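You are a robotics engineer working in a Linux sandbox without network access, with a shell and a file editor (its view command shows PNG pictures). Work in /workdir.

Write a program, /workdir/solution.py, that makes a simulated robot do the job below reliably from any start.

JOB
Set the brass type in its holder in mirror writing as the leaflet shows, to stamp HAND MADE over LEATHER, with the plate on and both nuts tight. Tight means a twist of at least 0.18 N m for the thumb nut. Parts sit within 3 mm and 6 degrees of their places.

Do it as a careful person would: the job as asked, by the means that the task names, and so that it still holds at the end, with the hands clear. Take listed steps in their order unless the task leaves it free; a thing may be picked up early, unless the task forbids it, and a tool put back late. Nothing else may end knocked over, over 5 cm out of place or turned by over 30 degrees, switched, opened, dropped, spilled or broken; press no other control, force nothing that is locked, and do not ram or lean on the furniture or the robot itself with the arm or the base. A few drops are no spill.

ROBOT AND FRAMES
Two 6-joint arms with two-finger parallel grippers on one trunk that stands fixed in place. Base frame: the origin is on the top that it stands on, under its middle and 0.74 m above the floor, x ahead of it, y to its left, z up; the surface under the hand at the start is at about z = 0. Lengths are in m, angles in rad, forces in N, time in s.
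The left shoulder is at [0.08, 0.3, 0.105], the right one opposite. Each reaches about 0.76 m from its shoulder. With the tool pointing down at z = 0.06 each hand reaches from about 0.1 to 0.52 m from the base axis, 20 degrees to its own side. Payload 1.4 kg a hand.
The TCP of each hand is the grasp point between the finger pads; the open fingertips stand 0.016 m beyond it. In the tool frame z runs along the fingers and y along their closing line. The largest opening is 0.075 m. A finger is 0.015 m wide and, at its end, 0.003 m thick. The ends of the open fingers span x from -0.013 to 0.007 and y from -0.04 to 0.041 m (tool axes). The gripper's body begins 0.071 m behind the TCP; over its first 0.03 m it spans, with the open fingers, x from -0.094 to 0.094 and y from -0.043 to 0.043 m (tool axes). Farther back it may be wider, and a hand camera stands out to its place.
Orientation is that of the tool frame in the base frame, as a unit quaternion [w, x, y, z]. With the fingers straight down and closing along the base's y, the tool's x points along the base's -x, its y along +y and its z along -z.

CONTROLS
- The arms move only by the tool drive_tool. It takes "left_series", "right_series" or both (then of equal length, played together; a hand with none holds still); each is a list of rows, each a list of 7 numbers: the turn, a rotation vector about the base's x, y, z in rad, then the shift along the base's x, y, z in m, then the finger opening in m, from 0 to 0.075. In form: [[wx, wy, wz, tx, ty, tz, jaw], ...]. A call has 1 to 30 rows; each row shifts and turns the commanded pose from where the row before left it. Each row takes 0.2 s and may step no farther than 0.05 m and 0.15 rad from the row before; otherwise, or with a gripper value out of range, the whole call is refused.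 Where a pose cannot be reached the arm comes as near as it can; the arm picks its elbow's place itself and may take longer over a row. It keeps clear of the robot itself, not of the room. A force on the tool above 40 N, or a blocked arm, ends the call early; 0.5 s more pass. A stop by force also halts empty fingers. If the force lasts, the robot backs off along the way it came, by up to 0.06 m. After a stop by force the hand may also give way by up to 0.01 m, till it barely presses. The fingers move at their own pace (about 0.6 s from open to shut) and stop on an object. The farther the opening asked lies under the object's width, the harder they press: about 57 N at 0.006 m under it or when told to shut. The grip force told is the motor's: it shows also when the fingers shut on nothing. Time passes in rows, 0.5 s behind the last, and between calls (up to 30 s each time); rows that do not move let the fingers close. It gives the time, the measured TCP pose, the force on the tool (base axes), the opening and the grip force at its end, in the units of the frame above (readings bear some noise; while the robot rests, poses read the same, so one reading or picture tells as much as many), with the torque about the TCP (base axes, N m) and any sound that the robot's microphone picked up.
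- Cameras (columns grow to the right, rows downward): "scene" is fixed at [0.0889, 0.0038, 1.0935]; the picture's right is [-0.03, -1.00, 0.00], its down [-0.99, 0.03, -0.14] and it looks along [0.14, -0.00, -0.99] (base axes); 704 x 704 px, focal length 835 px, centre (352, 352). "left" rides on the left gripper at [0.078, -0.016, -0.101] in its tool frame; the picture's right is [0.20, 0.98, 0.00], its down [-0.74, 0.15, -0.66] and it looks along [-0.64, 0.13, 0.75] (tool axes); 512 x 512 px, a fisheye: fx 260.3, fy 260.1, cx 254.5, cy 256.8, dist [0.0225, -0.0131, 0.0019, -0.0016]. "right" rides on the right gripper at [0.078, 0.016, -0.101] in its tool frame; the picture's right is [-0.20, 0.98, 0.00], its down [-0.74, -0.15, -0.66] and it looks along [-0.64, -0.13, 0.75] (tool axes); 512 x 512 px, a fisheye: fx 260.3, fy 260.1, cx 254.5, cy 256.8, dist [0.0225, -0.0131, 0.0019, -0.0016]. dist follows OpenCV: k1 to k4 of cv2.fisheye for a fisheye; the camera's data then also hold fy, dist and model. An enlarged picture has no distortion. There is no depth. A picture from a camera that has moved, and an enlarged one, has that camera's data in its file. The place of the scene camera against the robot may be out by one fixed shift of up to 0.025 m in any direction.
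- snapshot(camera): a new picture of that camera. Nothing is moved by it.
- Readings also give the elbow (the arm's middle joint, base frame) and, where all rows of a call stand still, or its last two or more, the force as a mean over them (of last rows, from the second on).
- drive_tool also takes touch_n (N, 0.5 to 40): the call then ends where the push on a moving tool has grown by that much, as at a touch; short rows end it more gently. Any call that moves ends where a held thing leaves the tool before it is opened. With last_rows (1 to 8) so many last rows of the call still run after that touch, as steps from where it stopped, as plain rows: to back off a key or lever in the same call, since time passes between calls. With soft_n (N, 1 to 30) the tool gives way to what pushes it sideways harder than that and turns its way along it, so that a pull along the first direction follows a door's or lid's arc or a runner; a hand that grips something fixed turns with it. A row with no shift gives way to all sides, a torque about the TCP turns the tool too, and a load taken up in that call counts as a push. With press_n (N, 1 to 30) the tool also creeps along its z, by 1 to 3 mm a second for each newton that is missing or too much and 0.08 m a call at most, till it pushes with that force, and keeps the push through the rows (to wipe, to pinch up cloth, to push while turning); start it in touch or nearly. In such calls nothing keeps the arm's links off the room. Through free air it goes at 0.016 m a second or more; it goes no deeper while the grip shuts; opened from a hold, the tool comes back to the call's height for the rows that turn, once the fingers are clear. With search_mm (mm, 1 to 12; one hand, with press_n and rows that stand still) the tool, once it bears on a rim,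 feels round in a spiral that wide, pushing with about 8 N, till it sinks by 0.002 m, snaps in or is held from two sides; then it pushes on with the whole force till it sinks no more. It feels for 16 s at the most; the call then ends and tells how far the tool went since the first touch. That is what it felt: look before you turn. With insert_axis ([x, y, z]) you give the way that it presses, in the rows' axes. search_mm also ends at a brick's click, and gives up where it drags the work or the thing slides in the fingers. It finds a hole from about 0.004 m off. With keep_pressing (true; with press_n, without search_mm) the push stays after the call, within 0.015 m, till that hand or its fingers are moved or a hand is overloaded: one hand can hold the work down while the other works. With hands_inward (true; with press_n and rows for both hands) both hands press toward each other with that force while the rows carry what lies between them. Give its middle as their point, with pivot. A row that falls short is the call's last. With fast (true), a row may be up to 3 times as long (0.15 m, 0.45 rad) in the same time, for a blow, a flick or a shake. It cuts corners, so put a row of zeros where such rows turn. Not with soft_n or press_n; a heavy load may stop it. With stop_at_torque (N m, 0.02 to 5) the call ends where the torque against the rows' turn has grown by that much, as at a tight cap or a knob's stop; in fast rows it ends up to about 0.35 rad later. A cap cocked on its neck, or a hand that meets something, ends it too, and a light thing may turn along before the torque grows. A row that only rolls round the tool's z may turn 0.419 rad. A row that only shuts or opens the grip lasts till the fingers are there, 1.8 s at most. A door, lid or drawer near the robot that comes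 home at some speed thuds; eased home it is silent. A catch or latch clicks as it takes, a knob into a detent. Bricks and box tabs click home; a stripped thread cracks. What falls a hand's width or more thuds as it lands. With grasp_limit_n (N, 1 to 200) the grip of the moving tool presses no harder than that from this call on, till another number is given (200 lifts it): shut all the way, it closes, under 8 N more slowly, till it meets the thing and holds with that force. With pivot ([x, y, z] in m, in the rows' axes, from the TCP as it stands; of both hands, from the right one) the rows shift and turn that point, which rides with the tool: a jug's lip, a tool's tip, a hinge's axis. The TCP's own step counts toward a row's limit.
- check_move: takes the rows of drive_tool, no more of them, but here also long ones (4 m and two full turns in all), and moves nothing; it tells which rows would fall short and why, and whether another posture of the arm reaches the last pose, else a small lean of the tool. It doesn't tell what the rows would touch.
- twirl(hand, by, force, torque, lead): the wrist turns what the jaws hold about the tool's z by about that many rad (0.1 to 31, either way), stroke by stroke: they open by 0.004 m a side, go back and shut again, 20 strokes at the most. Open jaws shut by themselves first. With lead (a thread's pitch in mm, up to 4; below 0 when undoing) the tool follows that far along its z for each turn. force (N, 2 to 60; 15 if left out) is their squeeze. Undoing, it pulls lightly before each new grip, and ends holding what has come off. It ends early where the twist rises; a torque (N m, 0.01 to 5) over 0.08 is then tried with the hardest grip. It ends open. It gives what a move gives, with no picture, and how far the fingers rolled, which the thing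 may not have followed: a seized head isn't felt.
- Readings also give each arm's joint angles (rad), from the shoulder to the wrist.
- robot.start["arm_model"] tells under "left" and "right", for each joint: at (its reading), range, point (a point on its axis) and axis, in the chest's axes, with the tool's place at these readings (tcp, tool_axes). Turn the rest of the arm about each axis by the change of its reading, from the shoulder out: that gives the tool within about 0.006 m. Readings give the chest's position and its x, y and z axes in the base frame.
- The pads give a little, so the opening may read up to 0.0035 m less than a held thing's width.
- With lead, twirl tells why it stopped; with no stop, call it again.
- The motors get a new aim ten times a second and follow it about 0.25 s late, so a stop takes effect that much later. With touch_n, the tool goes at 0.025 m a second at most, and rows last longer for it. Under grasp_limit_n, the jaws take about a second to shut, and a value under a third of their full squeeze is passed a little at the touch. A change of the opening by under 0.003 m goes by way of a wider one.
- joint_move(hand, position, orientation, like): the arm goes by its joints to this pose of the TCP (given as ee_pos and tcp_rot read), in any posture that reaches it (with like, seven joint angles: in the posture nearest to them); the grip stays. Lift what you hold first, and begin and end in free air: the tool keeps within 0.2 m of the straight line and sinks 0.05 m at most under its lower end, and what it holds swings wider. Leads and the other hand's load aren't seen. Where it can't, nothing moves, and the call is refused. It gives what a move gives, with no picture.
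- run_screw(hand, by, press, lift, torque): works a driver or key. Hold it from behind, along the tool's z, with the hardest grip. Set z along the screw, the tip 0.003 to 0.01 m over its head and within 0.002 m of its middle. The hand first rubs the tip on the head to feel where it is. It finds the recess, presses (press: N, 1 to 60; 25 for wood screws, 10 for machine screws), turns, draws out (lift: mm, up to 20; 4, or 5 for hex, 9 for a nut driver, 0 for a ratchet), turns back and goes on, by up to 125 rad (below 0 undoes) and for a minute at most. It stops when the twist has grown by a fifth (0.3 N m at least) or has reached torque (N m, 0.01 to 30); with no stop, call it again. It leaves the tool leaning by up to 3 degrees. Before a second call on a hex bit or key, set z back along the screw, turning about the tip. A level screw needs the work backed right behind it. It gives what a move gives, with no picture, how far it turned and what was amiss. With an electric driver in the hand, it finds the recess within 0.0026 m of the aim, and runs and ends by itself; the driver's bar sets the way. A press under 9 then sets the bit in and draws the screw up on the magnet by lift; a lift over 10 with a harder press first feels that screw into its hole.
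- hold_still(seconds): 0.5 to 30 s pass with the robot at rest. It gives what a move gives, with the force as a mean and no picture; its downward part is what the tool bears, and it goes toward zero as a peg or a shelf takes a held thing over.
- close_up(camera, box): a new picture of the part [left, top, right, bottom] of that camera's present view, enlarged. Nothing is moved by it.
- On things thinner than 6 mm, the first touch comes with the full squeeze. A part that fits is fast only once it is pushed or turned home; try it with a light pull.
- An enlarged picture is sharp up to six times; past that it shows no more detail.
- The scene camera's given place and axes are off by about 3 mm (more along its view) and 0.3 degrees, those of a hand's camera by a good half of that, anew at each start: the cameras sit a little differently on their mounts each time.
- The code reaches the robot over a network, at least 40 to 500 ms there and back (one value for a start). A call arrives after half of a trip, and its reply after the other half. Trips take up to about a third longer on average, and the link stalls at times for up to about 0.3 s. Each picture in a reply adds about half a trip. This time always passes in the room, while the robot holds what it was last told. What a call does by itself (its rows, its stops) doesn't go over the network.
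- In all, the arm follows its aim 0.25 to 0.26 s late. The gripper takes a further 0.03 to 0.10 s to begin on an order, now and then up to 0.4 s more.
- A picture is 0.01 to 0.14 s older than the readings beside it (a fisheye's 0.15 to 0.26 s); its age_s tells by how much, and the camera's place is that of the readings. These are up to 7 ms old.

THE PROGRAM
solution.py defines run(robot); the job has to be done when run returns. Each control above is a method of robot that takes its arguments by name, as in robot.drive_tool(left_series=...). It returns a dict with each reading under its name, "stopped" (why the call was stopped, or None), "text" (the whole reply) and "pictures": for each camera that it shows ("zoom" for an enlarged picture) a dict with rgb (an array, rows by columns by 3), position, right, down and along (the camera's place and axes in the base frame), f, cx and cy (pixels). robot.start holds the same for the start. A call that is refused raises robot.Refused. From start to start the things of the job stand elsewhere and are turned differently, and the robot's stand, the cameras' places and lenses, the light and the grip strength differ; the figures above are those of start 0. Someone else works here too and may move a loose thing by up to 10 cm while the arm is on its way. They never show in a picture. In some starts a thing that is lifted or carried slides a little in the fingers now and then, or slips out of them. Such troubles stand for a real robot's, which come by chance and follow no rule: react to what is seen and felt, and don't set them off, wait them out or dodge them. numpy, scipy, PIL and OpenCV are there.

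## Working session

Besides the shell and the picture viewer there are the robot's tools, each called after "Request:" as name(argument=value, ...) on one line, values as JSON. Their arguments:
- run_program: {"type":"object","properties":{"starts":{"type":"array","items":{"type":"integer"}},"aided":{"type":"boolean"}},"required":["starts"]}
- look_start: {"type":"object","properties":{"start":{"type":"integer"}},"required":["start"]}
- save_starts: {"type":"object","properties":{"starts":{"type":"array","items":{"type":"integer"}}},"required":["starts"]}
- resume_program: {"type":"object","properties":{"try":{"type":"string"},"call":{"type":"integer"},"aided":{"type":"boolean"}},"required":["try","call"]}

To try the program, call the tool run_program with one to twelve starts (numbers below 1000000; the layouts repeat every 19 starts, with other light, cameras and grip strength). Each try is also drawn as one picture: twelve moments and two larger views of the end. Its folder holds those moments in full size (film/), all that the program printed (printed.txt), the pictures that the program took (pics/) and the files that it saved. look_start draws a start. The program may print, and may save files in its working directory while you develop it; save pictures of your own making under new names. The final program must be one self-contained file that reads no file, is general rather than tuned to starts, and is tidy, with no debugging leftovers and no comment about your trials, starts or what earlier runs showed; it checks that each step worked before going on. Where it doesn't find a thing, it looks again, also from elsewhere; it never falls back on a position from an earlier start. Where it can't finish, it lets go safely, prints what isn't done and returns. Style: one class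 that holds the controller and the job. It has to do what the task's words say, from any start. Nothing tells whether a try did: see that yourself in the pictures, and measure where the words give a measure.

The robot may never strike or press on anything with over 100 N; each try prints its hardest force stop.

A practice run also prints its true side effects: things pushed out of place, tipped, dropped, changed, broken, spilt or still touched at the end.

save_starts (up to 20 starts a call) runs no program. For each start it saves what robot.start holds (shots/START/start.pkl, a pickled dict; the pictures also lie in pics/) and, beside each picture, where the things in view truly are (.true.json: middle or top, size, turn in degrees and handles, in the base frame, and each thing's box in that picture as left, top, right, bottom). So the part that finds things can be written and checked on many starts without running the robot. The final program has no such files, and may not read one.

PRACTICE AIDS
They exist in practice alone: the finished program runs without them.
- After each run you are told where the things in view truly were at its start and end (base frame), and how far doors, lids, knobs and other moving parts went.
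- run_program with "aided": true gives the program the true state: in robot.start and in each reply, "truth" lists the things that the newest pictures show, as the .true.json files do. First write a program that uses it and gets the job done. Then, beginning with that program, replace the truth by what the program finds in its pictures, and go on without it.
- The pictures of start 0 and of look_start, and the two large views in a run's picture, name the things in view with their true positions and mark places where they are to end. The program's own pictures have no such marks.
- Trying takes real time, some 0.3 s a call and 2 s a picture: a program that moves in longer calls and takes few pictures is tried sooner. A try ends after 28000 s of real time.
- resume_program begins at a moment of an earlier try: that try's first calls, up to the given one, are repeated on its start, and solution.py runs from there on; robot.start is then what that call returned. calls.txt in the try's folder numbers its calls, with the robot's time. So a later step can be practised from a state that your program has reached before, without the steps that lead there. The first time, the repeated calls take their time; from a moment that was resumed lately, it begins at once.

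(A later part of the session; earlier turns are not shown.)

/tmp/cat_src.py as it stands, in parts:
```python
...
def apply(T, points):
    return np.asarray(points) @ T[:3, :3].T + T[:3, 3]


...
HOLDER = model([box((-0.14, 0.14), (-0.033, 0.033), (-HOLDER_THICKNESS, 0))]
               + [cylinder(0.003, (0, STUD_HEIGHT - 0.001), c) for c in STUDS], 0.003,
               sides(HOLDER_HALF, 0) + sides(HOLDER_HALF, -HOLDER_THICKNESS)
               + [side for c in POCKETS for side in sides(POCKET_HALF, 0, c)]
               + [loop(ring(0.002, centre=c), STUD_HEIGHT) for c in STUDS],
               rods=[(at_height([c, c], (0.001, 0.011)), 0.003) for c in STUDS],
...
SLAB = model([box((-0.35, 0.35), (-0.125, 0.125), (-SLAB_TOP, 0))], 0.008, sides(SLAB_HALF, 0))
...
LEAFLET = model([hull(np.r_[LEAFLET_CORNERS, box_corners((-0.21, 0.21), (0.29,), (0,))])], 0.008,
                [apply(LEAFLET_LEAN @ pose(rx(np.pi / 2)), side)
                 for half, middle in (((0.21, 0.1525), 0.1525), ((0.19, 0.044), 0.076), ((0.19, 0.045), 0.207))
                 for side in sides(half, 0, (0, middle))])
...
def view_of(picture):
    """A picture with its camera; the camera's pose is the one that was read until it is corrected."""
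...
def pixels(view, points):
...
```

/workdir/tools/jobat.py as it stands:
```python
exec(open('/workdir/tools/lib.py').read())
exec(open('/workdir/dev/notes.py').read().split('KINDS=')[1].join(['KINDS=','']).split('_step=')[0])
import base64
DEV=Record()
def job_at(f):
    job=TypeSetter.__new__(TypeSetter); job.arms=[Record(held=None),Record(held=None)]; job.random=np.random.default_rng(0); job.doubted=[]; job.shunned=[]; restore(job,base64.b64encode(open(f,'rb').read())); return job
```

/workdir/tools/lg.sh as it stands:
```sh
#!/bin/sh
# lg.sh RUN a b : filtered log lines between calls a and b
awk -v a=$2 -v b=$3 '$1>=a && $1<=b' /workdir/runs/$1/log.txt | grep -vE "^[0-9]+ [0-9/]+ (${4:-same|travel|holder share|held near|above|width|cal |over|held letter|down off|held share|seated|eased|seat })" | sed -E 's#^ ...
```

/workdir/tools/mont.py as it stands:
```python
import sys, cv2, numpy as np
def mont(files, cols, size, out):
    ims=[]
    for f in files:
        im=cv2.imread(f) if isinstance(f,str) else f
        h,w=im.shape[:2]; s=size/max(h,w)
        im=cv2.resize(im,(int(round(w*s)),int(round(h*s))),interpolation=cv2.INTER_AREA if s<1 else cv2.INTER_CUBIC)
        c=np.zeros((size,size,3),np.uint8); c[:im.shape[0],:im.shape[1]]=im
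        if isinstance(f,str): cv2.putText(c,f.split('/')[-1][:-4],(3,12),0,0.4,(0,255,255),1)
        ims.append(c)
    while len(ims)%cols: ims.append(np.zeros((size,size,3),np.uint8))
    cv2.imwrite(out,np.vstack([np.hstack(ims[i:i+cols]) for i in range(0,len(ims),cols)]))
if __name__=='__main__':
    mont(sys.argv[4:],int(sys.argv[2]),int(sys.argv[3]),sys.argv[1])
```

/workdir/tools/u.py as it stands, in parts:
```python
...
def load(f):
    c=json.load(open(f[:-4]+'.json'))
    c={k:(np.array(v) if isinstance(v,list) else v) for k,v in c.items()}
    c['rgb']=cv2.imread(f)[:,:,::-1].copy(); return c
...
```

View /tmp/m.png

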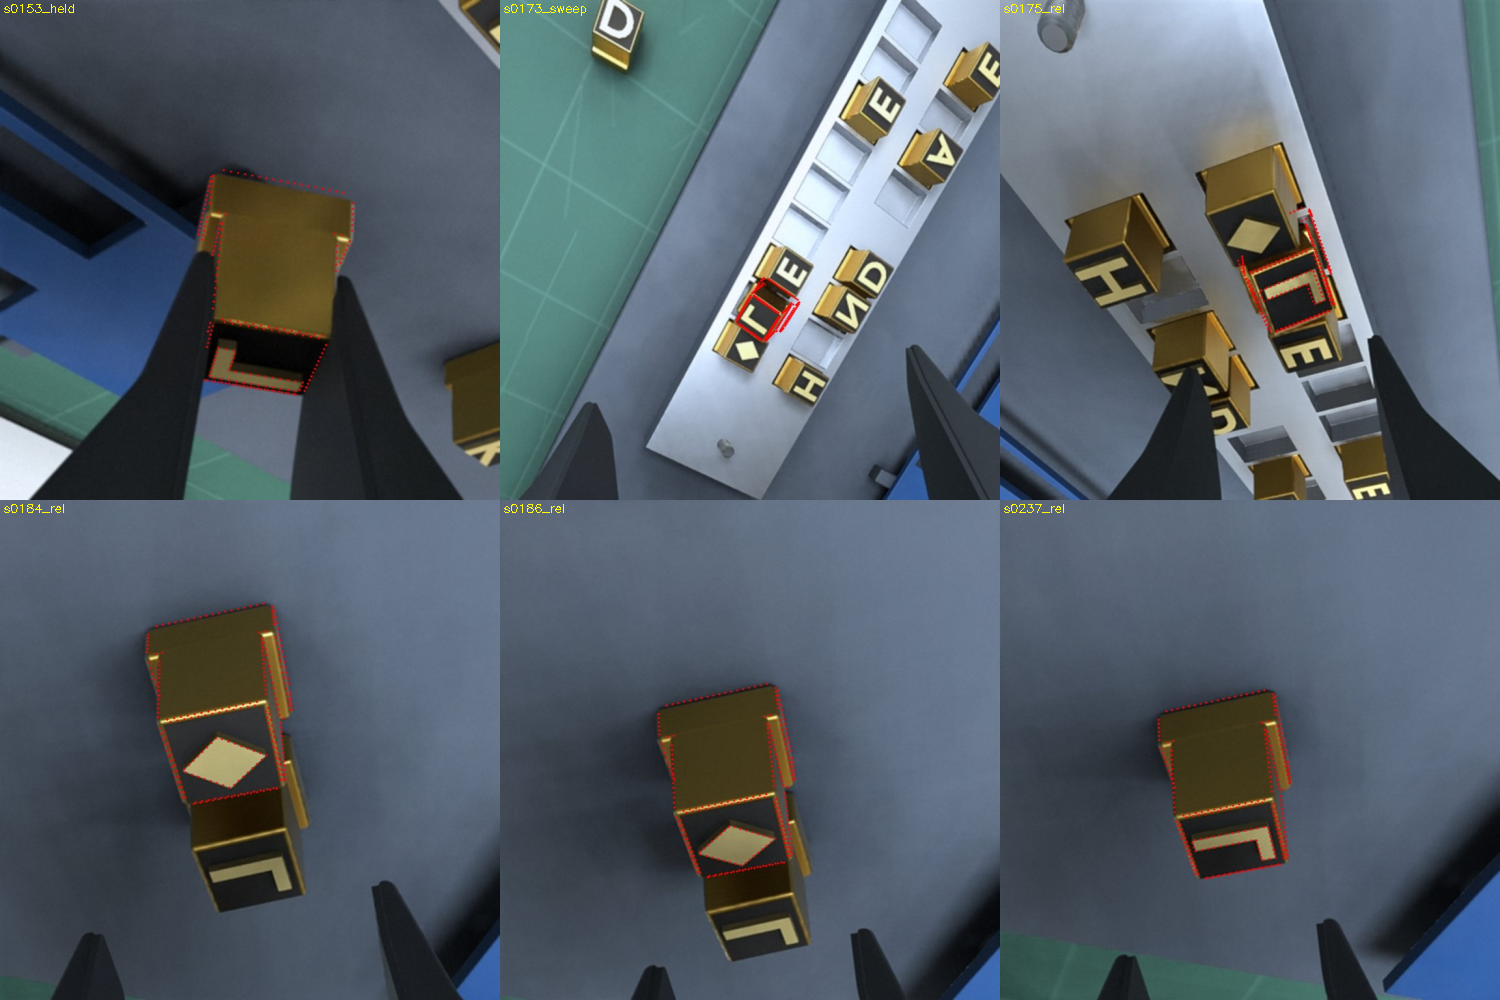

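```bash
cd /workdir; sh tools/lg.sh 028_start47 240 710 "same|travel|holder share|held near|above|width|cal |held share|corners|over|eased|down off|held letter|seated" 130 | grep -v "survey" | awk 'NR<150'
```

```text
240 922 home in [-1.9  2.7 -0.4  0.1  0.2 -0.3]
244 926 seat (-0.056999999999999995, 0.017) pitch 7 side 1 head 178
245 931 slip right joints allow a turn about the tool's z of: [2.618, -1.571] | stopped in row 15 (right hand): the held thing lef
246 932 TROUBLE a part slipped out of the fingers
259 940 plate 0.0 0.0
259 940 plate 0.0 0.0
259 940 plate 0.0 0.0
259 940 plate 0.0 0.0
259 940 holder [0.48, 0.47, 0.46, 0.46, 0.32, 0.32, 0.27, 0.3, 0.33, 0.35, 0.32, 0.28, 0.29, 0.3, 0.37, 0.35]
264 1006 plate 0.0 0.0
264 1006 plate 0.0 0.0
264 1006 plate 0.49 [ 0.633 -0.334  0.008]
264 1006 plate 0.0 0.0
268 1028 plate 0.95 [ 0.429 -0.042  0.024]
270 1032 askew nut [([0.323, 0.03, 0.042], '-1.00 0'), ([0.321, 0.038, 0.022], '-1.00 0'), ([0.323, 0.029, 0.042], '-1.00 0'), ([0
270 1032 sweep [ 0.356 -0.049  0.02 ] [('piece', False, [0.384, -0.083, 0.02])]
273 1055 askew nut [([0.32, -0.172, 0.022], '-1.00 0'), ([0.324, -0.177, 0.042], '-1.00 0'), ([0.329, -0.176, 0.042], '-1.00 0')]
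273 1055 sweep [ 0.407 -0.223  0.02 ] []
277 1079 askew nut []
277 1079 sweep [0.278 0.226 0.02 ] []
279 1085 askew nut [([0.416, 0.088, 0.042], '-1.00 0'), ([0.334, 0.094, 0.042], '-1.00 0')]
279 1085 sweep [0.404 0.102 0.02 ] []
281 1095 askew nut []
281 1095 sweep [0.204 0.1   0.008] []
285 1115 askew nut [([0.227, 0.286, 0.042], '-1.00 0'), ([0.228, 0.415, 0.042], '-1.00 0'), ([0.228, 0.415, 0.042], '-1.00 0'), ([
285 1115 sweep [0.203 0.325 0.008] []
287 1134 askew nut [([0.4, -0.083, 0.042], '-1.00 0')]
287 1134 sweep [ 0.481 -0.098  0.04 ] []
289 1143 askew nut [([0.459, -0.386, 0.022], '-1.00 0'), ([0.463, -0.386, 0.042], '-1.00 0')]
289 1143 sweep [ 0.508 -0.373  0.008] []
292 1162 askew nut [([0.273, -0.075, 0.042], '-1.00 0'), ([0.309, 0.028, 0.042], '-1.00 0'), ([0.27, -0.12, 0.042], '-1.00 0'), ([
292 1162 sweep [ 0.231 -0.05   0.04 ] []
295 1186 askew nut [([0.454, 0.026, 0.022], '-1.00 0'), ([0.452, 0.047, 0.022], '-1.00 0'), ([0.456, 0.023, 0.042], '-1.00 0'), ([
295 1186 sweep [0.48  0.052 0.04 ] []
297 1202 askew nut [([0.391, -0.137, 0.042], '-1.00 0')]
297 1202 sweep [ 0.306 -0.124  0.04 ] []
299 1209 askew nut [([0.462, -0.166, 0.022], '-1.00 0'), ([0.463, -0.172, 0.042], '-1.00 0'), ([0.454, -0.283, 0.022], '-1.00 0')]
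299 1209 sweep [ 0.532 -0.247  0.008] []
302 1229 askew nut [([0.435, 0.41, 0.042], '-1.00 0'), ([0.426, 0.377, 0.022], '-1.00 0'), ([0.424, 0.377, 0.022], '-1.00 0'), ([0
302 1229 sweep [0.403 0.327 0.04 ] []
304 1243 askew nut [([0.516, 0.236, 0.022], '-1.00 0'), ([0.475, 0.298, 0.042], '-1.00 0'), ([0.477, 0.299, 0.022], '-1.00 0')]
304 1243 sweep [0.528 0.328 0.008] [('piece', False, [0.445, 0.392, 0.012])]
308 1268 askew nut [([0.194, 0.243, 0.042], '-1.00 0'), ([0.089, 0.23, 0.022], '-1.00 0')]
308 1268 sweep [0.129 0.2   0.008] []
310 1280 askew nut [([0.459, -0.168, 0.022], '-1.00 0')]
310 1280 sweep [ 0.406 -0.123  0.02 ] []
313 1300 askew nut [([0.313, 0.007, 0.042], '-1.00 0'), ([0.294, -0.001, 0.042], '-1.00 0')]
313 1300 sweep [0.305 0.076 0.04 ] []
315 1311 askew nut [([0.337, 0.404, 0.022], '-1.00 0'), ([0.332, 0.404, 0.022], '-1.00 0'), ([0.369, 0.437, 0.042], '-1.00 0'), ([
315 1311 sweep [0.302 0.401 0.008] []
318 1333 askew nut [([0.414, 0.105, 0.042], '-1.00 0'), ([0.408, 0.102, 0.042], '-1.00 0')]
318 1333 sweep [0.404 0.202 0.02 ] []
321 1350 askew nut [([0.454, 0.43, 0.022], '-1.00 0'), ([0.459, 0.432, 0.042], '-1.00 0')]
321 1350 sweep [0.527 0.428 0.008] []
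323 1360 askew nut [([0.455, 0.088, 0.022], '-1.00 0'), ([0.452, 0.099, 0.042], '-1.00 0'), ([0.46, 0.092, 0.042], '-1.00 0')]
323 1360 sweep [0.505 0.052 0.008] []
326 1382 askew nut []
326 1382 sweep [ 0.383 -0.323  0.04 ] [('B', False, [0.315, -0.368, 0.025]), ('H', False, [0.306, -0.323, 0.025]), ('E', False, [0
328 1387 askew nut [([0.394, -0.165, 0.042], '-1.00 0'), ([0.317, -0.099, 0.022], '-1.00 0'), ([0.384, -0.099, 0.022], '-1.00 0'),
328 1387 sweep [ 0.306 -0.174  0.04 ] [('T', False, [0.278, -0.263, 0.024])]
328 1387 take H right moves 1 cost 0.42 [ 0.306 -0.323  0.025] tool pitch 14 side 0 head 99
330 1406 relocate H H score 1.16 [-2.9 -0.1  0.4 -0.3  0.6  0. ] 
334 1412 seat (0.076, 0.017) pitch 13 side 1 head -92
341 1429 take E right moves 1 cost 0.93 [ 0.369 -0.348  0.024] tool pitch 14 side -1 head 62
344 1439 relocate E E score 1.06 [-0.6  2.6  1.7  1.   0.3 -0.4] 
345 1442 home in [-2.4 -1.5  1.5 -0.  -0.2 -0.2]
349 1446 seat (-0.076, 0.017) pitch 12 side -0 head 177
356 1463 take piece right moves 1 cost 0.60 [ 0.388 -0.332  0.024] tool pitch 14 side -0 head 154
358 1469 tipped -1.00 0 rest -0.30 0
358 1469 relocate None 0 score -1.00  ASKEW
358 1469 TROUBLE a piece is not where it was
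371 1484 plate 0.0 0.0
371 1484 plate 0.3 [ 0.337 -0.383  0.044]
371 1484 plate 0.0 0.0
371 1484 plate 0.0 0.0
371 1484 holder [0.47, 0.47, 0.27, 0.28, 0.26, 0.27, 0.29, 0.29, 0.29, 0.29, 0.26, 0.25, 0.32, 0.28, 0.28, 0.28]
376 1545 plate 0.0 0.0
376 1545 plate 0.0 0.0
376 1545 plate 0.54 [ 0.636 -0.348 -0.   ]
376 1545 plate 0.0 0.0
380 1566 plate 0.97 [ 0.429 -0.041  0.025]
382 1569 askew nut [([0.321, 0.019, 0.022], '-1.00 0'), ([0.321, 0.019, 0.022], '-1.00 0'), ([0.323, 0.011, 0.042], '-1.00 0'), ([
382 1569 sweep [ 0.356 -0.049  0.02 ] [('piece', False, [0.385, -0.084, 0.02])]
384 1586 askew nut [([0.439, -0.394, 0.042], '-1.00 0')]
384 1586 sweep [ 0.408 -0.323  0.02 ] [('piece', False, [0.317, -0.368, 0.024])]
387 1601 askew nut [([0.397, -0.091, 0.042], '-1.00 0'), ([0.397, -0.083, 0.022], '-1.00 0'), ([0.372, -0.096, 0.042], '-1.00 0'),
387 1601 sweep [ 0.406 -0.173  0.02 ] []
391 1632 askew nut [([0.264, 0.236, 0.042], '-1.00 0')]
391 1632 sweep [0.278 0.226 0.02 ] [('piece', False, [0.251, 0.246, 0.02])]
393 1640 askew nut [([0.323, 0.012, 0.042], '-1.00 0'), ([0.439, 0.033, 0.042], '-1.00 0'), ([0.321, 0.01, 0.042], '-1.00 0')]
393 1640 sweep [0.354 0.101 0.02 ] []
395 1654 askew nut [([0.278, 0.112, 0.022], '-1.00 0')]
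395 1654 sweep [0.204 0.1   0.008] []
399 1676 askew nut [([0.226, 0.283, 0.042], '-1.00 0'), ([0.242, 0.3, 0.022], '-1.00 0'), ([0.224, 0.281, 0.042], '-1.00 0'), ([0.
399 1676 sweep [0.203 0.325 0.008] []
401 1694 askew nut [([0.456, -0.403, 0.022], '-1.00 0'), ([0.458, -0.401, 0.042], '-1.00 0')]
401 1694 sweep [ 0.533 -0.372  0.008] []
403 1702 askew nut [([0.4, -0.14, 0.022], '-1.00 0'), ([0.386, -0.065, 0.042], '-1.00 0'), ([0.402, -0.133, 0.042], '-1.00 0'), ([
403 1702 sweep [ 0.481 -0.073  0.04 ] []
406 1722 askew nut [([0.276, 0.012, 0.042], '-1.00 0'), ([0.273, -0.074, 0.042], '-1.00 0')]
406 1722 sweep [ 0.231 -0.05   0.04 ] []
409 1739 askew nut [([0.446, -0.175, 0.022], '-1.00 0'), ([0.447, -0.176, 0.042], '-1.00 0'), ([0.444, -0.189, 0.042], '-1.00 0'),
409 1739 sweep [ 0.532 -0.222  0.008] []
411 1750 askew nut [([0.384, -0.066, 0.022], '-1.00 0'), ([0.274, -0.114, 0.042], '-1.00 0')]
411 1750 sweep [ 0.306 -0.149  0.04 ] []
414 1770 askew nut []
414 1770 sweep [0.48  0.077 0.04 ] []
416 1775 askew nut [([0.362, 0.415, 0.022], '-1.00 0'), ([0.363, 0.409, 0.042], '-1.00 0'), ([0.343, 0.409, 0.022], '-1.00 0'), ([
416 1775 sweep [0.378 0.327 0.04 ] []
418 1788 askew nut [([0.475, 0.298, 0.042], '-1.00 0')]
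418 1788 sweep [0.528 0.328 0.008] [('piece', False, [0.442, 0.389, 0.012])]
422 1808 askew nut [([0.089, 0.229, 0.022], '-1.00 0')]
422 1808 sweep [0.129 0.2   0.008] []
424 1820 askew nut []
424 1820 sweep [ 0.308 -0.374  0.04 ] [('A', False, [0.277, -0.362, 0.025])]
427 1831 askew nut [([0.409, -0.527, 0.042], '-1.00 0'), ([0.438, -0.529, 0.022], '-1.00 0'), ([0.406, -0.497, 0.022], '-1.00 0'),
427 1831 sweep [ 0.433 -0.448  0.008] []
429 1850 askew nut [([0.398, -0.082, 0.022], '-1.00 0'), ([0.382, -0.068, 0.042], '-1.00 0'), ([0.444, -0.115, 0.022], '-1.00 0'),
429 1850 sweep [ 0.431 -0.123  0.02 ] []
432 1872 askew nut [([0.188, -0.239, 0.042], '-1.00 0'), ([0.182, -0.237, 0.022], '-1.00 0'), ([0.182, -0.237, 0.022], '-1.00 0'),
432 1872 sweep [ 0.282 -0.274  0.02 ] [('T', False, [0.278, -0.262, 0.025])]
435 1894 askew nut [([0.207, -0.484, 0.042], '-1.00 0'), ([0.052, -0.417, 0.022], '-1.00 0'), ([0.206, -0.377, 0.042], '-1.00 0')]
435 1894 sweep [ 0.133 -0.45   0.008] []
437 1906 askew nut [([0.315, -0.095, 0.022], '-1.00 0'), ([0.314, -0.096, 0.042], '-1.00 0')]
437 1906 sweep [ 0.281 -0.099  0.04 ] []
441 1928 askew nut [([0.407, 0.148, 0.042], '-1.00 0')]
441 1928 sweep [0.404 0.202 0.02 ] []
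444 1942 askew nut [([0.447, 0.428, 0.022], '-1.00 0'), ([0.445, 0.429, 0.042], '-1.00 0'), ([0.346, 0.42, 0.022], '-1.00 0'), ([0
444 1942 sweep [0.427 0.427 0.008] []
444 1942 take R left moves 1 cost 0.87 [0.508 0.246 0.013] tool pitch 21 side -1 head 96
447 1963 relocate R R score 1.13 [19.4  8.4  1.   0.8 -1.6 -2.8] 
447 1963 take R left moves 1 cost 0.63 [0.518 0.227 0.013] tool pitch 21 side 0 head 92
449 1965 relocate R R score 1.13 [-0.2  0.   0.  -0.6  0.4 -0.4] 
453 1972 seat (-0.056999999999999995, -0.017) pitch 26 side -1 head 89
462 1996 take A right moves 1 cost 1.09 [ 0.277 -0.362  0.025] tool pitch 21 side -0 head -150
464 2001 relocate A A score 1.15 [-1.9 -1.1  1.6  0.1  0.2  0.5] 
468 2007 seat (-0.038, 0.017) pitch 20 side -1 head -92
475 2023 take T right moves 1 cost 1.47 [ 0.278 -0.262  0.025] tool pitch 14 side -0 head 142
477 2029 relocate T T score 1.14 [-1.6  0.2  0.8  0.2  0.9 -0.5] 
477 2029 take T right moves 1 cost 0.98 [ 0.28  -0.264  0.025] tool pitch 21 side -0 head 158
479 2032 relocate T T score 1.15 [ 1.  -0.   1.2  0.3  0.3 -0.1] 
479 2032 take T right moves 2 cost 2.73 [ 0.28  -0.264  0.025] tool pitch 51 side -1 head 142
481 2037 relocate T None score 0.84 [-5.6  0.7 -0.3 -0.4  0.1  0.4] 
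481 2037 take T right moves 2 cost 2.56 [ 0.283 -0.268  0.025] tool pitch 37 side -1 head -128
483 2044 relocate T T score 1.10 [ 7.6 -2.4  1.  -0.4 -1.4  0. ] 
483 2044 TROUBLE no grip on a piece is settled on
496 2052 plate 0.0 0.0
496 2052 plate 0.3 [ 0.339 -0.384  0.048]
496 2052 plate 0.0 0.0
```

```bash
cd /workdir; sh tools/lg.sh 028_start47 1 135 "same|travel|holder share|held near|above|width|held share|corners|over|eased|down off|held letter|seated|askew|take|reloc|seat " 600 | grep -v sweep | head -70; ls runs/028_start47/pics | head -30
```

```text
12 5 plate 0.0 0.0
12 5 plate 0.29 [ 0.341 -0.393  0.04 ]
12 5 plate 0.0 0.0
12 5 plate 0.0 0.0
12 5 holder [0.28, 0.29, 0.28, 0.43, 0.32, 0.3, 0.29, 0.33]
15 49 holder [0.91, 0.6, 0.61, 0.48, 0.56, 0.61, 0.48, 0.61]
15 49 holder votes -0.77 of 1
15 49 survey ['piece'] [('piece', [0.315, -0.39, 0.009]), ('T', [0.294, -0.253, 0.024]), ('M', [0.216, -0.145, 0.012]), ('H', [0.21, -0.054, 0.013]), ('piece', [0.389, -0.334, 0.024]), ('piece', [0.333, -0.257, 0.024]), ('R', [0.507, 0.246, 0.013]), ('piece', [0.391, 0.163, 0.021]), ('nut', [0.446, 0.242, 0.017]), ('nut', [0.189, -0.223, 0.006])]
17 74 cal left 0 share 0.74 803 [ 6.5  8.4  0.4 -1.9  0.8  0.1]
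20 84 cal left 0 share 0.95 846 [ 2.1 -5.5 -8.1  0.3  0.6  0.4]
22 88 cal left 0 share 0.97 747 [ 0.3  2.9  2.4 -0.5 -1.4 -0.5]
24 97 cal left 0 share 0.96 862 [ 1.6  0.6  2.1 -0.6  0.1  0.1]
26 104 cal left 0 share 0.98 855 [-0.8  2.4 -0.3  0.9 -0.3  0.3]
28 111 cal left 0 share 0.94 801 [ 3.  -1.7 -2.2 -3.4 -0.3 -0.1]
28 111 cal left 0 share 0.74 776 [-0.4  0.4  0.3 -0.3 -0.   0.1]
28 111 cal left 0 share 0.95 846 [ 0.  -0.1 -0.4  0.2  0.3  0.2]
28 111 cal left 0 share 0.97 713 [ 0.7 -0.2  0.4 -0.2 -0.5 -0.3]
28 111 cal left 0 share 0.96 862 [-0.1 -0.2  0.8 -0.3 -0.1  0. ]
28 111 cal left 0 share 0.97 856 [-0.2  1.  -0.4  0.7 -0.1  0.3]
28 111 cal left 0 share 0.90 796 [-0.6 -0.6  0.  -0.1  0.4 -0.3]
28 111 calibrated [1 1 1 1 1 1] [-27.  11.  15. -37.   9.  36.  11.  -3.  -2.  -1.  20.   3.   9.  -9.  -7.  -1.   1.   0.   1.  -0.   0.]
28 111 holder votes 3.73 of 6
32 130 cal right 0 share 0.94 849 [ 9.7  9.3 -4.4 -0.6 -0.9  3.8]
35 141 cal right 0 share 0.94 885 [1.7 4.  1.5 1.1 1.1 0.3]
37 147 cal right 0 share 1.00 802 [-0.2  1.2 -1.   1.   0.5 -0.1]
39 152 cal right 0 share 0.88 874 [-0.1 -1.6  0.2 -0.9  0.1  0.1]
41 160 cal right 0 share 0.94 753 [-1.4  0.4  1.   0.5  0.2 -0.1]
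43 168 cal right 0 share 0.98 864 [ 0.3  0.1  1.1 -0.6 -0.1 -0. ]
43 168 cal right 0 share 0.94 838 [ 0.1  0.   0.1 -0.5 -0.2  0.1]
43 168 cal right 0 share 0.93 885 [ 0.2  0.  -0.1  0.4 -0.   0.1]
43 168 cal right 0 share 1.00 802 [-0.   0.8 -1.   0.8  0.2 -0.1]
43 168 cal right 0 share 0.87 874 [ 0.  -0.2 -0.  -0.4  0.1  0.1]
43 168 cal right 0 share 0.94 740 [-0.3  0.  -0.1  0.3  0.  -0.1]
43 168 cal right 0 share 0.97 864 [ 0.4  0.   0.5 -0.5 -0.1 -0. ]
43 168 calibrated [1 1 1 1 1 1] [-28.   2.  -5. -16.  14. -26.  -1.  10.   7. -19.  16.  -0.  -9.   0. -15.  -1.   1.  -1.   0.  -0.   1.]
43 168 holder votes 4.80 of 6
48 189 plate 0.0 0.0
48 189 plate 0.58 [0.536 0.029 0.045]
48 189 plate 0.43 [ 0.6   -0.287  0.025]
48 189 plate 0.0 0.0
52 210 plate 0.95 [ 0.429 -0.041  0.024]
110 338 slip left joints allow a turn about the tool's z of: [0.698, -3.665] [0.266 0.21  0.083]
111 340 TROUBLE a part slipped out of the fingers
124 348 plate 0.0 0.0
124 348 plate 0.3 [ 0.339 -0.388  0.043]
124 348 plate 0.0 0.0
124 348 plate 0.0 0.0
124 348 holder [0.29, 0.29, 0.33, 0.32, 0.27, 0.28, 0.3, 0.31, 0.31, 0.3, 0.31, 0.3, 0.32, 0.32, 0.32, 0.33]
127 392 survey ['nut'] [('piece', [0.317, -0.39, 0.009]), ('T', [0.293, -0.251, 0.024]), ('M', [0.215, -0.143, 0.012]), ('piece', [0.389, -0.333, 0.024]), ('piece', [0.359, -0.4, 0.009]), ('piece', [0.333, -0.257, 0.024]), ('R', [0.507, 0.246, 0.013]), ('piece', [0.391, 0.164, 0.021]), ('L', [0.361, -0.162, 0.024]), ('E', [0.503, -0.085, 0.012]), ('D', [0.37, -0.054, 0.024]), ('A', [0.363, -0.12, 0.025]), ('piece', [0.32, -0.272, 0.025]), ('piece', [0.281, 0.154, 0.021]), ('K', [0.395, 0.146, 0.024]), ('piece', [0.202, 0.261, 0.009]), ('D', [0.409, 0.296, 0.025]), ('nut', [0.456, 0.226, 0.017]
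129 413 plate 0.0 0.0
129 413 plate 0.0 0.0
129 413 plate 0.0 0.0
129 413 plate 0.0 0.0
133 435 plate 0.94 [ 0.429 -0.043  0.024]
000_left.json
000_left.png
000_right.json
000_right.png
000_scene.json
000_scene.png
002_scene.json
002_scene.png
003_zoom.json
003_zoom.png
004_zoom.json
004_zoom.png
005_zoom.json
005_zoom.png
006_zoom.json
006_zoom.png
007_zoom.json
007_zoom.png
008_zoom.json
008_zoom.png
009_zoom.json
009_zoom.png
010_zoom.json
010_zoom.png
011_zoom.json
011_zoom.png
012_zoom.json
012_zoom.png
017_left.json
017_left.png
```

```bash
cd /workdir; cat > /tmp/a.py <<'E'
exec(open('/workdir/tools/jobat.py').read())
f=sorted(glob.glob('runs/028_start47/state*.pkl'))[0]; job=job_at(f)
print(job.slab,job.leaflet,job.scene_shift,job.holder,sep='\n')
J=json.load(open('runs/028_start47/pics/002_scene.json')); print(J)
im=cv2.imread('runs/028_start47/pics/002_scene.png')
v=view_of({**J,'rgb':im[:,:,::-1]}); v.pose=job.scene_shift@v.read
im=cv2.resize(im,None,fx=1.5,fy=1.5)
for sh,T,col in ((SLAB,job.slab,(0,0,255)),(LEAFLET,job.leaflet,(0,255,0)),(HOLDER,job.holder,(255,0,0))):
    for p in pixels(v,apply(T,sh.points))*1.5: cv2.circle(im,tuple(p.astype(int)),1,col,-1)
cv2.imwrite('/tmp/m.png',im)
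E
python3 /tmp/a.py
```

```text
[[ 0.0074  1.     -0.      0.3553]
 [-1.      0.0074  0.     -0.0237]
 [ 0.      0.      1.      0.012 ]
 [ 0.      0.      0.      1.    ]]
[[ 0.0021  0.9998  0.0221  0.5407]
 [-1.      0.002   0.0041 -0.03  ]
 [ 0.0041 -0.0221  0.9997 -0.0007]
 [ 0.      0.      0.      1.    ]]
[[ 1.     0.     0.     0.   ]
 [ 0.     1.     0.     0.   ]
 [ 0.     0.     1.    -0.017]
 [ 0.     0.     0.     1.   ]]
[[-0.0439  0.999   0.      0.2975]
 [-0.999  -0.0439 -0.     -0.0356]
 [-0.     -0.      1.      0.029 ]
 [ 0.      0.      0.      1.    ]]
{'position': [-0.1679, 0.593, 0.4019], 'right': [-0.7687, -0.6396, 0.0], 'down': [-0.1963, 0.2359, -0.9517], 'along': [0.6088, -0.7316, -0.3069], 'f': 776.8, 'cx': 352.0, 'cy': 352.0, 'age_s': 0.037}
```

View /tmp/m.png

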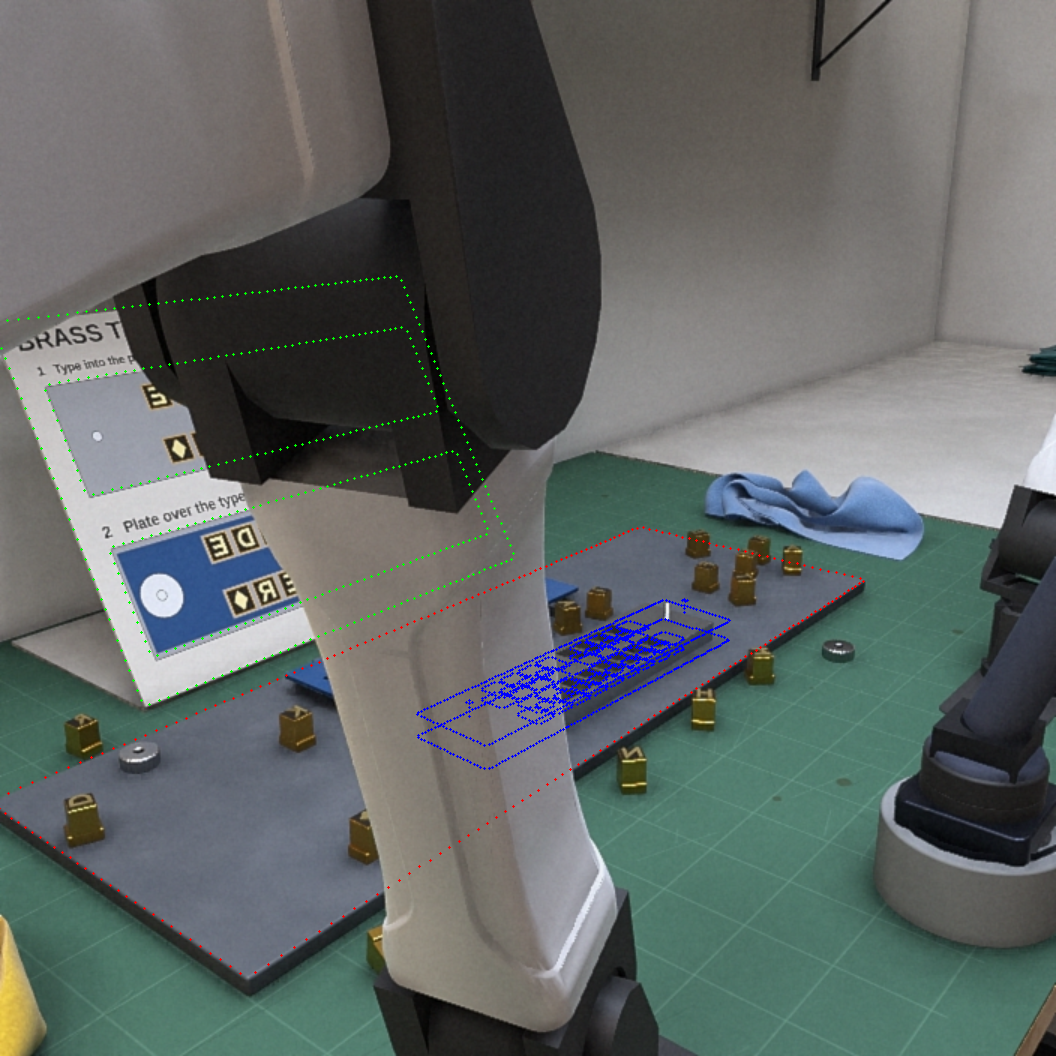

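Request:
save_starts(starts=[100,101,102,103,104,105,106,107,108,109,110,111,112,113,114,115,116,117,118,119])

```text
shots/100: start.pkl, pics/000_scene.true.json, pics/000_right.true.json, pics/000_left.true.json
shots/101: start.pkl, pics/000_scene.true.json, pics/000_right.true.json, pics/000_left.true.json
shots/102: start.pkl, pics/000_scene.true.json, pics/000_right.true.json, pics/000_left.true.json
shots/103: start.pkl, pics/000_scene.true.json, pics/000_right.true.json, pics/000_left.true.json
shots/104: start.pkl, pics/000_scene.true.json, pics/000_right.true.json, pics/000_left.true.json
shots/105: start.pkl, pics/000_scene.true.json, pics/000_right.true.json, pics/000_left.true.json
shots/106: start.pkl, pics/000_scene.true.json, pics/000_right.true.json, pics/000_left.true.json
shots/107: start.pkl, pics/000_scene.true.json, pics/000_right.true.json, pics/000_left.true.json
shots/108: start.pkl, pics/000_scene.true.json, pics/000_right.true.json, pics/000_left.true.json
shots/109: start.pkl, pics/000_scene.true.json, pics/000_right.true.json, pics/000_left.true.json
shots/110: start.pkl, pics/000_scene.true.json, pics/000_right.true.json, pics/000_left.true.json
shots/111: start.pkl, pics/000_scene.true.json, pics/000_right.true.json, pics/000_left.true.json
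shots/112: start.pkl, pics/000_scene.true.json, pics/000_right.true.json, pics/000_left.true.json
shots/113: start.pkl, pics/000_scene.true.json, pics/000_right.true.json, pics/000_left.true.json
shots/114: start.pkl, pics/000_scene.true.json, pics/000_right.true.json, pics/000_left.true.json
shots/115: start.pkl, pics/000_scene.true.json, pics/000_right.true.json, pics/000_left.true.json
shots/116: start.pkl, pics/000_scene.true.json, pics/000_right.true.json, pics/000_left.true.json
shots/117: start.pkl, pics/000_scene.true.json, pics/000_right.true.json, pics/000_left.true.json
shots/118: start.pkl, pics/000_scene.true.json, pics/000_right.true.json, pics/000_left.true.json
shots/119: start.pkl, pics/000_scene.true.json, pics/000_right.true.json, pics/000_left.true.json
```

```bash
cd /workdir; sh tools/lg.sh 028_start54 505 615 "same|travel|holder share|held near|above|width|cal |held share|corners|eased|down off|held letter|seated|askew" 200 | head -70
```

```text
507 1321 seat (-0.019, -0.017) pitch 28 side -1 head -89
510 1329 over [ 0.9 -0.3 15.6] (-1, 1)
514 1337 TROUBLE no part that is needed is found within reach
528 1350 survey [] [('E', [0.308, 0.331, 0.025]), ('B', [0.34, -0.213, 0.024]), ('F', [0.34, -0.117, 0.025]), ('K', [0.401, 0.301, 0.025]), ('nut', [0.275, 0.497, 0.005]), ('nut', [0.262, -0.253, 0.00
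528 1350 take E left moves 1 cost 1.07 [0.308 0.331 0.025] tool pitch 0 side 0 head -150
530 1383 relocate E E score 1.06 [-3.6 -1.  -0.   0.1 -0.3  0.3] 
534 1390 seat (-0.076, 0.017) pitch 0 side -0 head -90
537 1397 over [ 0.   1.2 13. ] (-1, 1)
547 1421 take plate left moves 1 cost 1.05 [0.441 0.116 0.027] tool pitch -24 side -0 head -90
549 1426 relocate None None score 0.89 [ 1.1 -1.1  1.8 -0.2 -0.1  0. ] 
553 1432 seat None pitch -24 side -0 head -90
554 1436 slip left joints allow a turn about the tool's z of: [4.189, 0.0] | stopped in row 7 (left hand): the held thing left the tool; the commanded pose is now the measured one [0.313 0.122 0.079]
555 1437 TROUBLE a part slipped out of the fingers
568 1446 plate 0.7 [0.375 0.116 0.022]
568 1446 survey [] [('B', [0.34, -0.213, 0.024]), ('F', [0.341, -0.117, 0.024]), ('K', [0.401, 0.301, 0.025]), ('nut', [0.275, 0.497, 0.005]), ('nut', [0.262, -0.253, 0.005])]
570 1487 relocate None None score 0.76 [-0.1  0.9  0.2 -7.3 -0.8  0.4] 
570 1487 TROUBLE no part that is needed is found within reach
582 1502 plate 0.69 [0.375 0.116 0.022]
582 1502 survey [] [('B', [0.34, -0.213, 0.024]), ('F', [0.341, -0.117, 0.025]), ('K', [0.401, 0.301, 0.025]), ('nut', [0.275, 0.497, 0.005]), ('nut', [0.262, -0.253, 0.005])]
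584 1545 relocate None None score 0.78 [  1.    1.8   0.1 -11.6  -0.3   0.1] 
584 1545 TROUBLE no part that is needed is found within reach
596 1559 plate 0.7 [0.375 0.116 0.022]
596 1559 survey [] [('B', [0.34, -0.213, 0.024]), ('F', [0.341, -0.117, 0.025]), ('K', [0.401, 0.301, 0.025]), ('nut', [0.275, 0.497, 0.005]), ('nut', [0.262, -0.253, 0.005])]
598 1602 relocate None None score 0.78 [ 0.9 -2.7 -8.  -4.4  2.2 -0.5] 
598 1602 TROUBLE no part that is needed is found within reach
610 1615 plate 0.7 [0.375 0.116 0.022]
610 1615 survey [] [('B', [0.34, -0.213, 0.024]), ('F', [0.341, -0.117, 0.025]), ('K', [0.401, 0.301, 0.025]), ('nut', [0.275, 0.497, 0.005]), ('nut', [0.262, -0.253, 0.005])]
612 1658 relocate None None score 0.76 [ 0.3  0.8 -0.2 -7.7 -0.8  0.5] 
```

```bash
cd /workdir; for f in shots/*/pics/000_scene.json runs/02[68]_start*/pics/000_scene.json; do python3 - $f <<'E'
import json,sys,math
J=json.load(open(sys.argv[1])); p=J['position'];a=J['along']; n=sys.argv[1].split('/')[1]; s=int(n.split('start')[-1])
print(s,'L%d'%(s%19),[round(x,2) for x in p],'elev %.0f'%math.degrees(math.asin(-a[2])),'f %.0f'%J['f'])
E
done | sort -k6 -n | sort -t' ' -k7,7n | awk '{printf "%s | ", $0; if (NR%2==0) print ""}'; cd runs/028_start54;  python3 ../../tools/mont.py /tmp/m.png 3 500 s0553_held.jpg s0570_rel.jpg s0584_rel.jpg s0598_rel.jpg s0549_rel.jpg pics/$(ls pics | grep scene.png | tail -1)
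```

```text
47 L9 [-0.17, 0.59, 0.4] elev 18 f 777 | 118 L4 [0.06, 0.74, 0.37] elev 20 f 804 | 
107 L12 [0.01, -0.93, 0.42] elev 23 f 677 | 50 L12 [-0.28, 0.41, 0.71] elev 36 f 967 | 
111 L16 [-0.23, -0.39, 0.7] elev 38 f 967 | 105 L10 [0.01, 0.6, 0.68] elev 40 f 809 | 
3 L3 [-0.23, 0.47, 0.75] elev 42 f 967 | 100 L5 [-0.21, 0.42, 0.73] elev 43 f 846 | 
115 L1 [0.1, -0.58, 0.74] elev 45 f 796 | 13 L13 [-0.29, -0.63, 1.09] elev 49 f 967 | 
26 L7 [-0.18, 0.67, 1.09] elev 50 f 967 | 102 L7 [-0.02, -0.74, 1.08] elev 52 f 967 | 
12 L12 [-0.25, -0.94, 1.52] elev 55 f 967 | 18 L18 [-0.03, 0.38, 0.91] elev 56 f 749 | 
48 L10 [-0.06, 0.35, 0.88] elev 58 f 751 | 113 L18 [-0.0, 0.35, 0.94] elev 59 f 746 | 
10 L10 [0.0, 0.36, 0.9] elev 60 f 745 | 56 L18 [0.0, 0.35, 0.94] elev 60 f 746 | 
4 L4 [0.04, 0.16, 0.99] elev 67 f 832 | 7 L7 [-0.17, -0.18, 1.3] elev 67 f 956 | 
34 L15 [-0.21, -0.23, 1.32] elev 68 f 964 | 106 L11 [-0.27, 0.06, 1.32] elev 69 f 967 | 
110 L15 [-0.2, -0.2, 1.33] elev 69 f 947 | 114 L0 [-0.09, -0.29, 1.39] elev 69 f 967 | 
19 L0 [-0.21, -0.08, 1.38] elev 69 f 967 | 32 L13 [-0.08, 0.06, 1.0] elev 69 f 842 | 
14 L14 [-0.06, 0.1, 0.99] elev 70 f 822 | 101 L6 [-0.07, -0.05, 1.0] elev 71 f 799 | 
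112 L17 [-0.03, 0.11, 1.0] elev 71 f 771 | 22 L3 [-0.09, -0.02, 1.06] elev 71 f 735 | 
9 L9 [0.05, 0.05, 0.96] elev 71 f 792 | 21 L2 [-0.06, 0.02, 1.01] elev 72 f 814 | 
8 L8 [-0.02, 0.05, 1.01] elev 72 f 712 | 20 L1 [-0.03, -0.08, 1.0] elev 73 f 788 | 
24 L5 [0.07, 0.14, 1.01] elev 73 f 826 | 52 L14 [-0.0, 0.14, 0.99] elev 73 f 765 | 
117 L3 [-0.06, -0.08, 1.07] elev 74 f 730 | 119 L5 [0.06, 0.11, 1.01] elev 74 f 817 | 
2 L2 [-0.04, 0.03, 1.02] elev 74 f 789 | 44 L6 [-0.07, -0.0, 1.0] elev 74 f 803 | 
46 L8 [0.02, 0.0, 1.03] elev 74 f 797 | 54 L16 [-0.08, 0.1, 1.35] elev 74 f 967 | 
104 L9 [0.14, 0.07, 0.98] elev 75 f 733 | 15 L15 [-0.11, -0.06, 1.37] elev 75 f 943 | 
17 L17 [0.04, 0.01, 1.04] elev 75 f 768 | 55 L17 [0.04, 0.01, 1.04] elev 75 f 770 | 
6 L6 [-0.02, -0.04, 1.01] elev 75 f 804 | 11 L11 [-0.05, -0.09, 1.04] elev 76 f 728 | 
5 L5 [0.1, 0.11, 1.02] elev 76 f 804 | 108 L13 [0.06, 0.08, 1.04] elev 77 f 788 | 
16 L16 [-0.01, 0.1, 1.36] elev 78 f 967 | 49 L11 [-0.08, 0.01, 1.38] elev 78 f 952 | 
1 L1 [0.07, 0.04, 1.04] elev 79 f 880 | 103 L8 [0.12, -0.03, 1.05] elev 79 f 786 | 
109 L14 [0.03, -0.05, 1.03] elev 79 f 713 | 42 L4 [0.13, -0.1, 1.04] elev 79 f 713 | 
116 L2 [0.09, -0.01, 1.05] elev 81 f 750 | 0 L0 [0.09, 0.0, 1.09] elev 82 f 835 | 
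```

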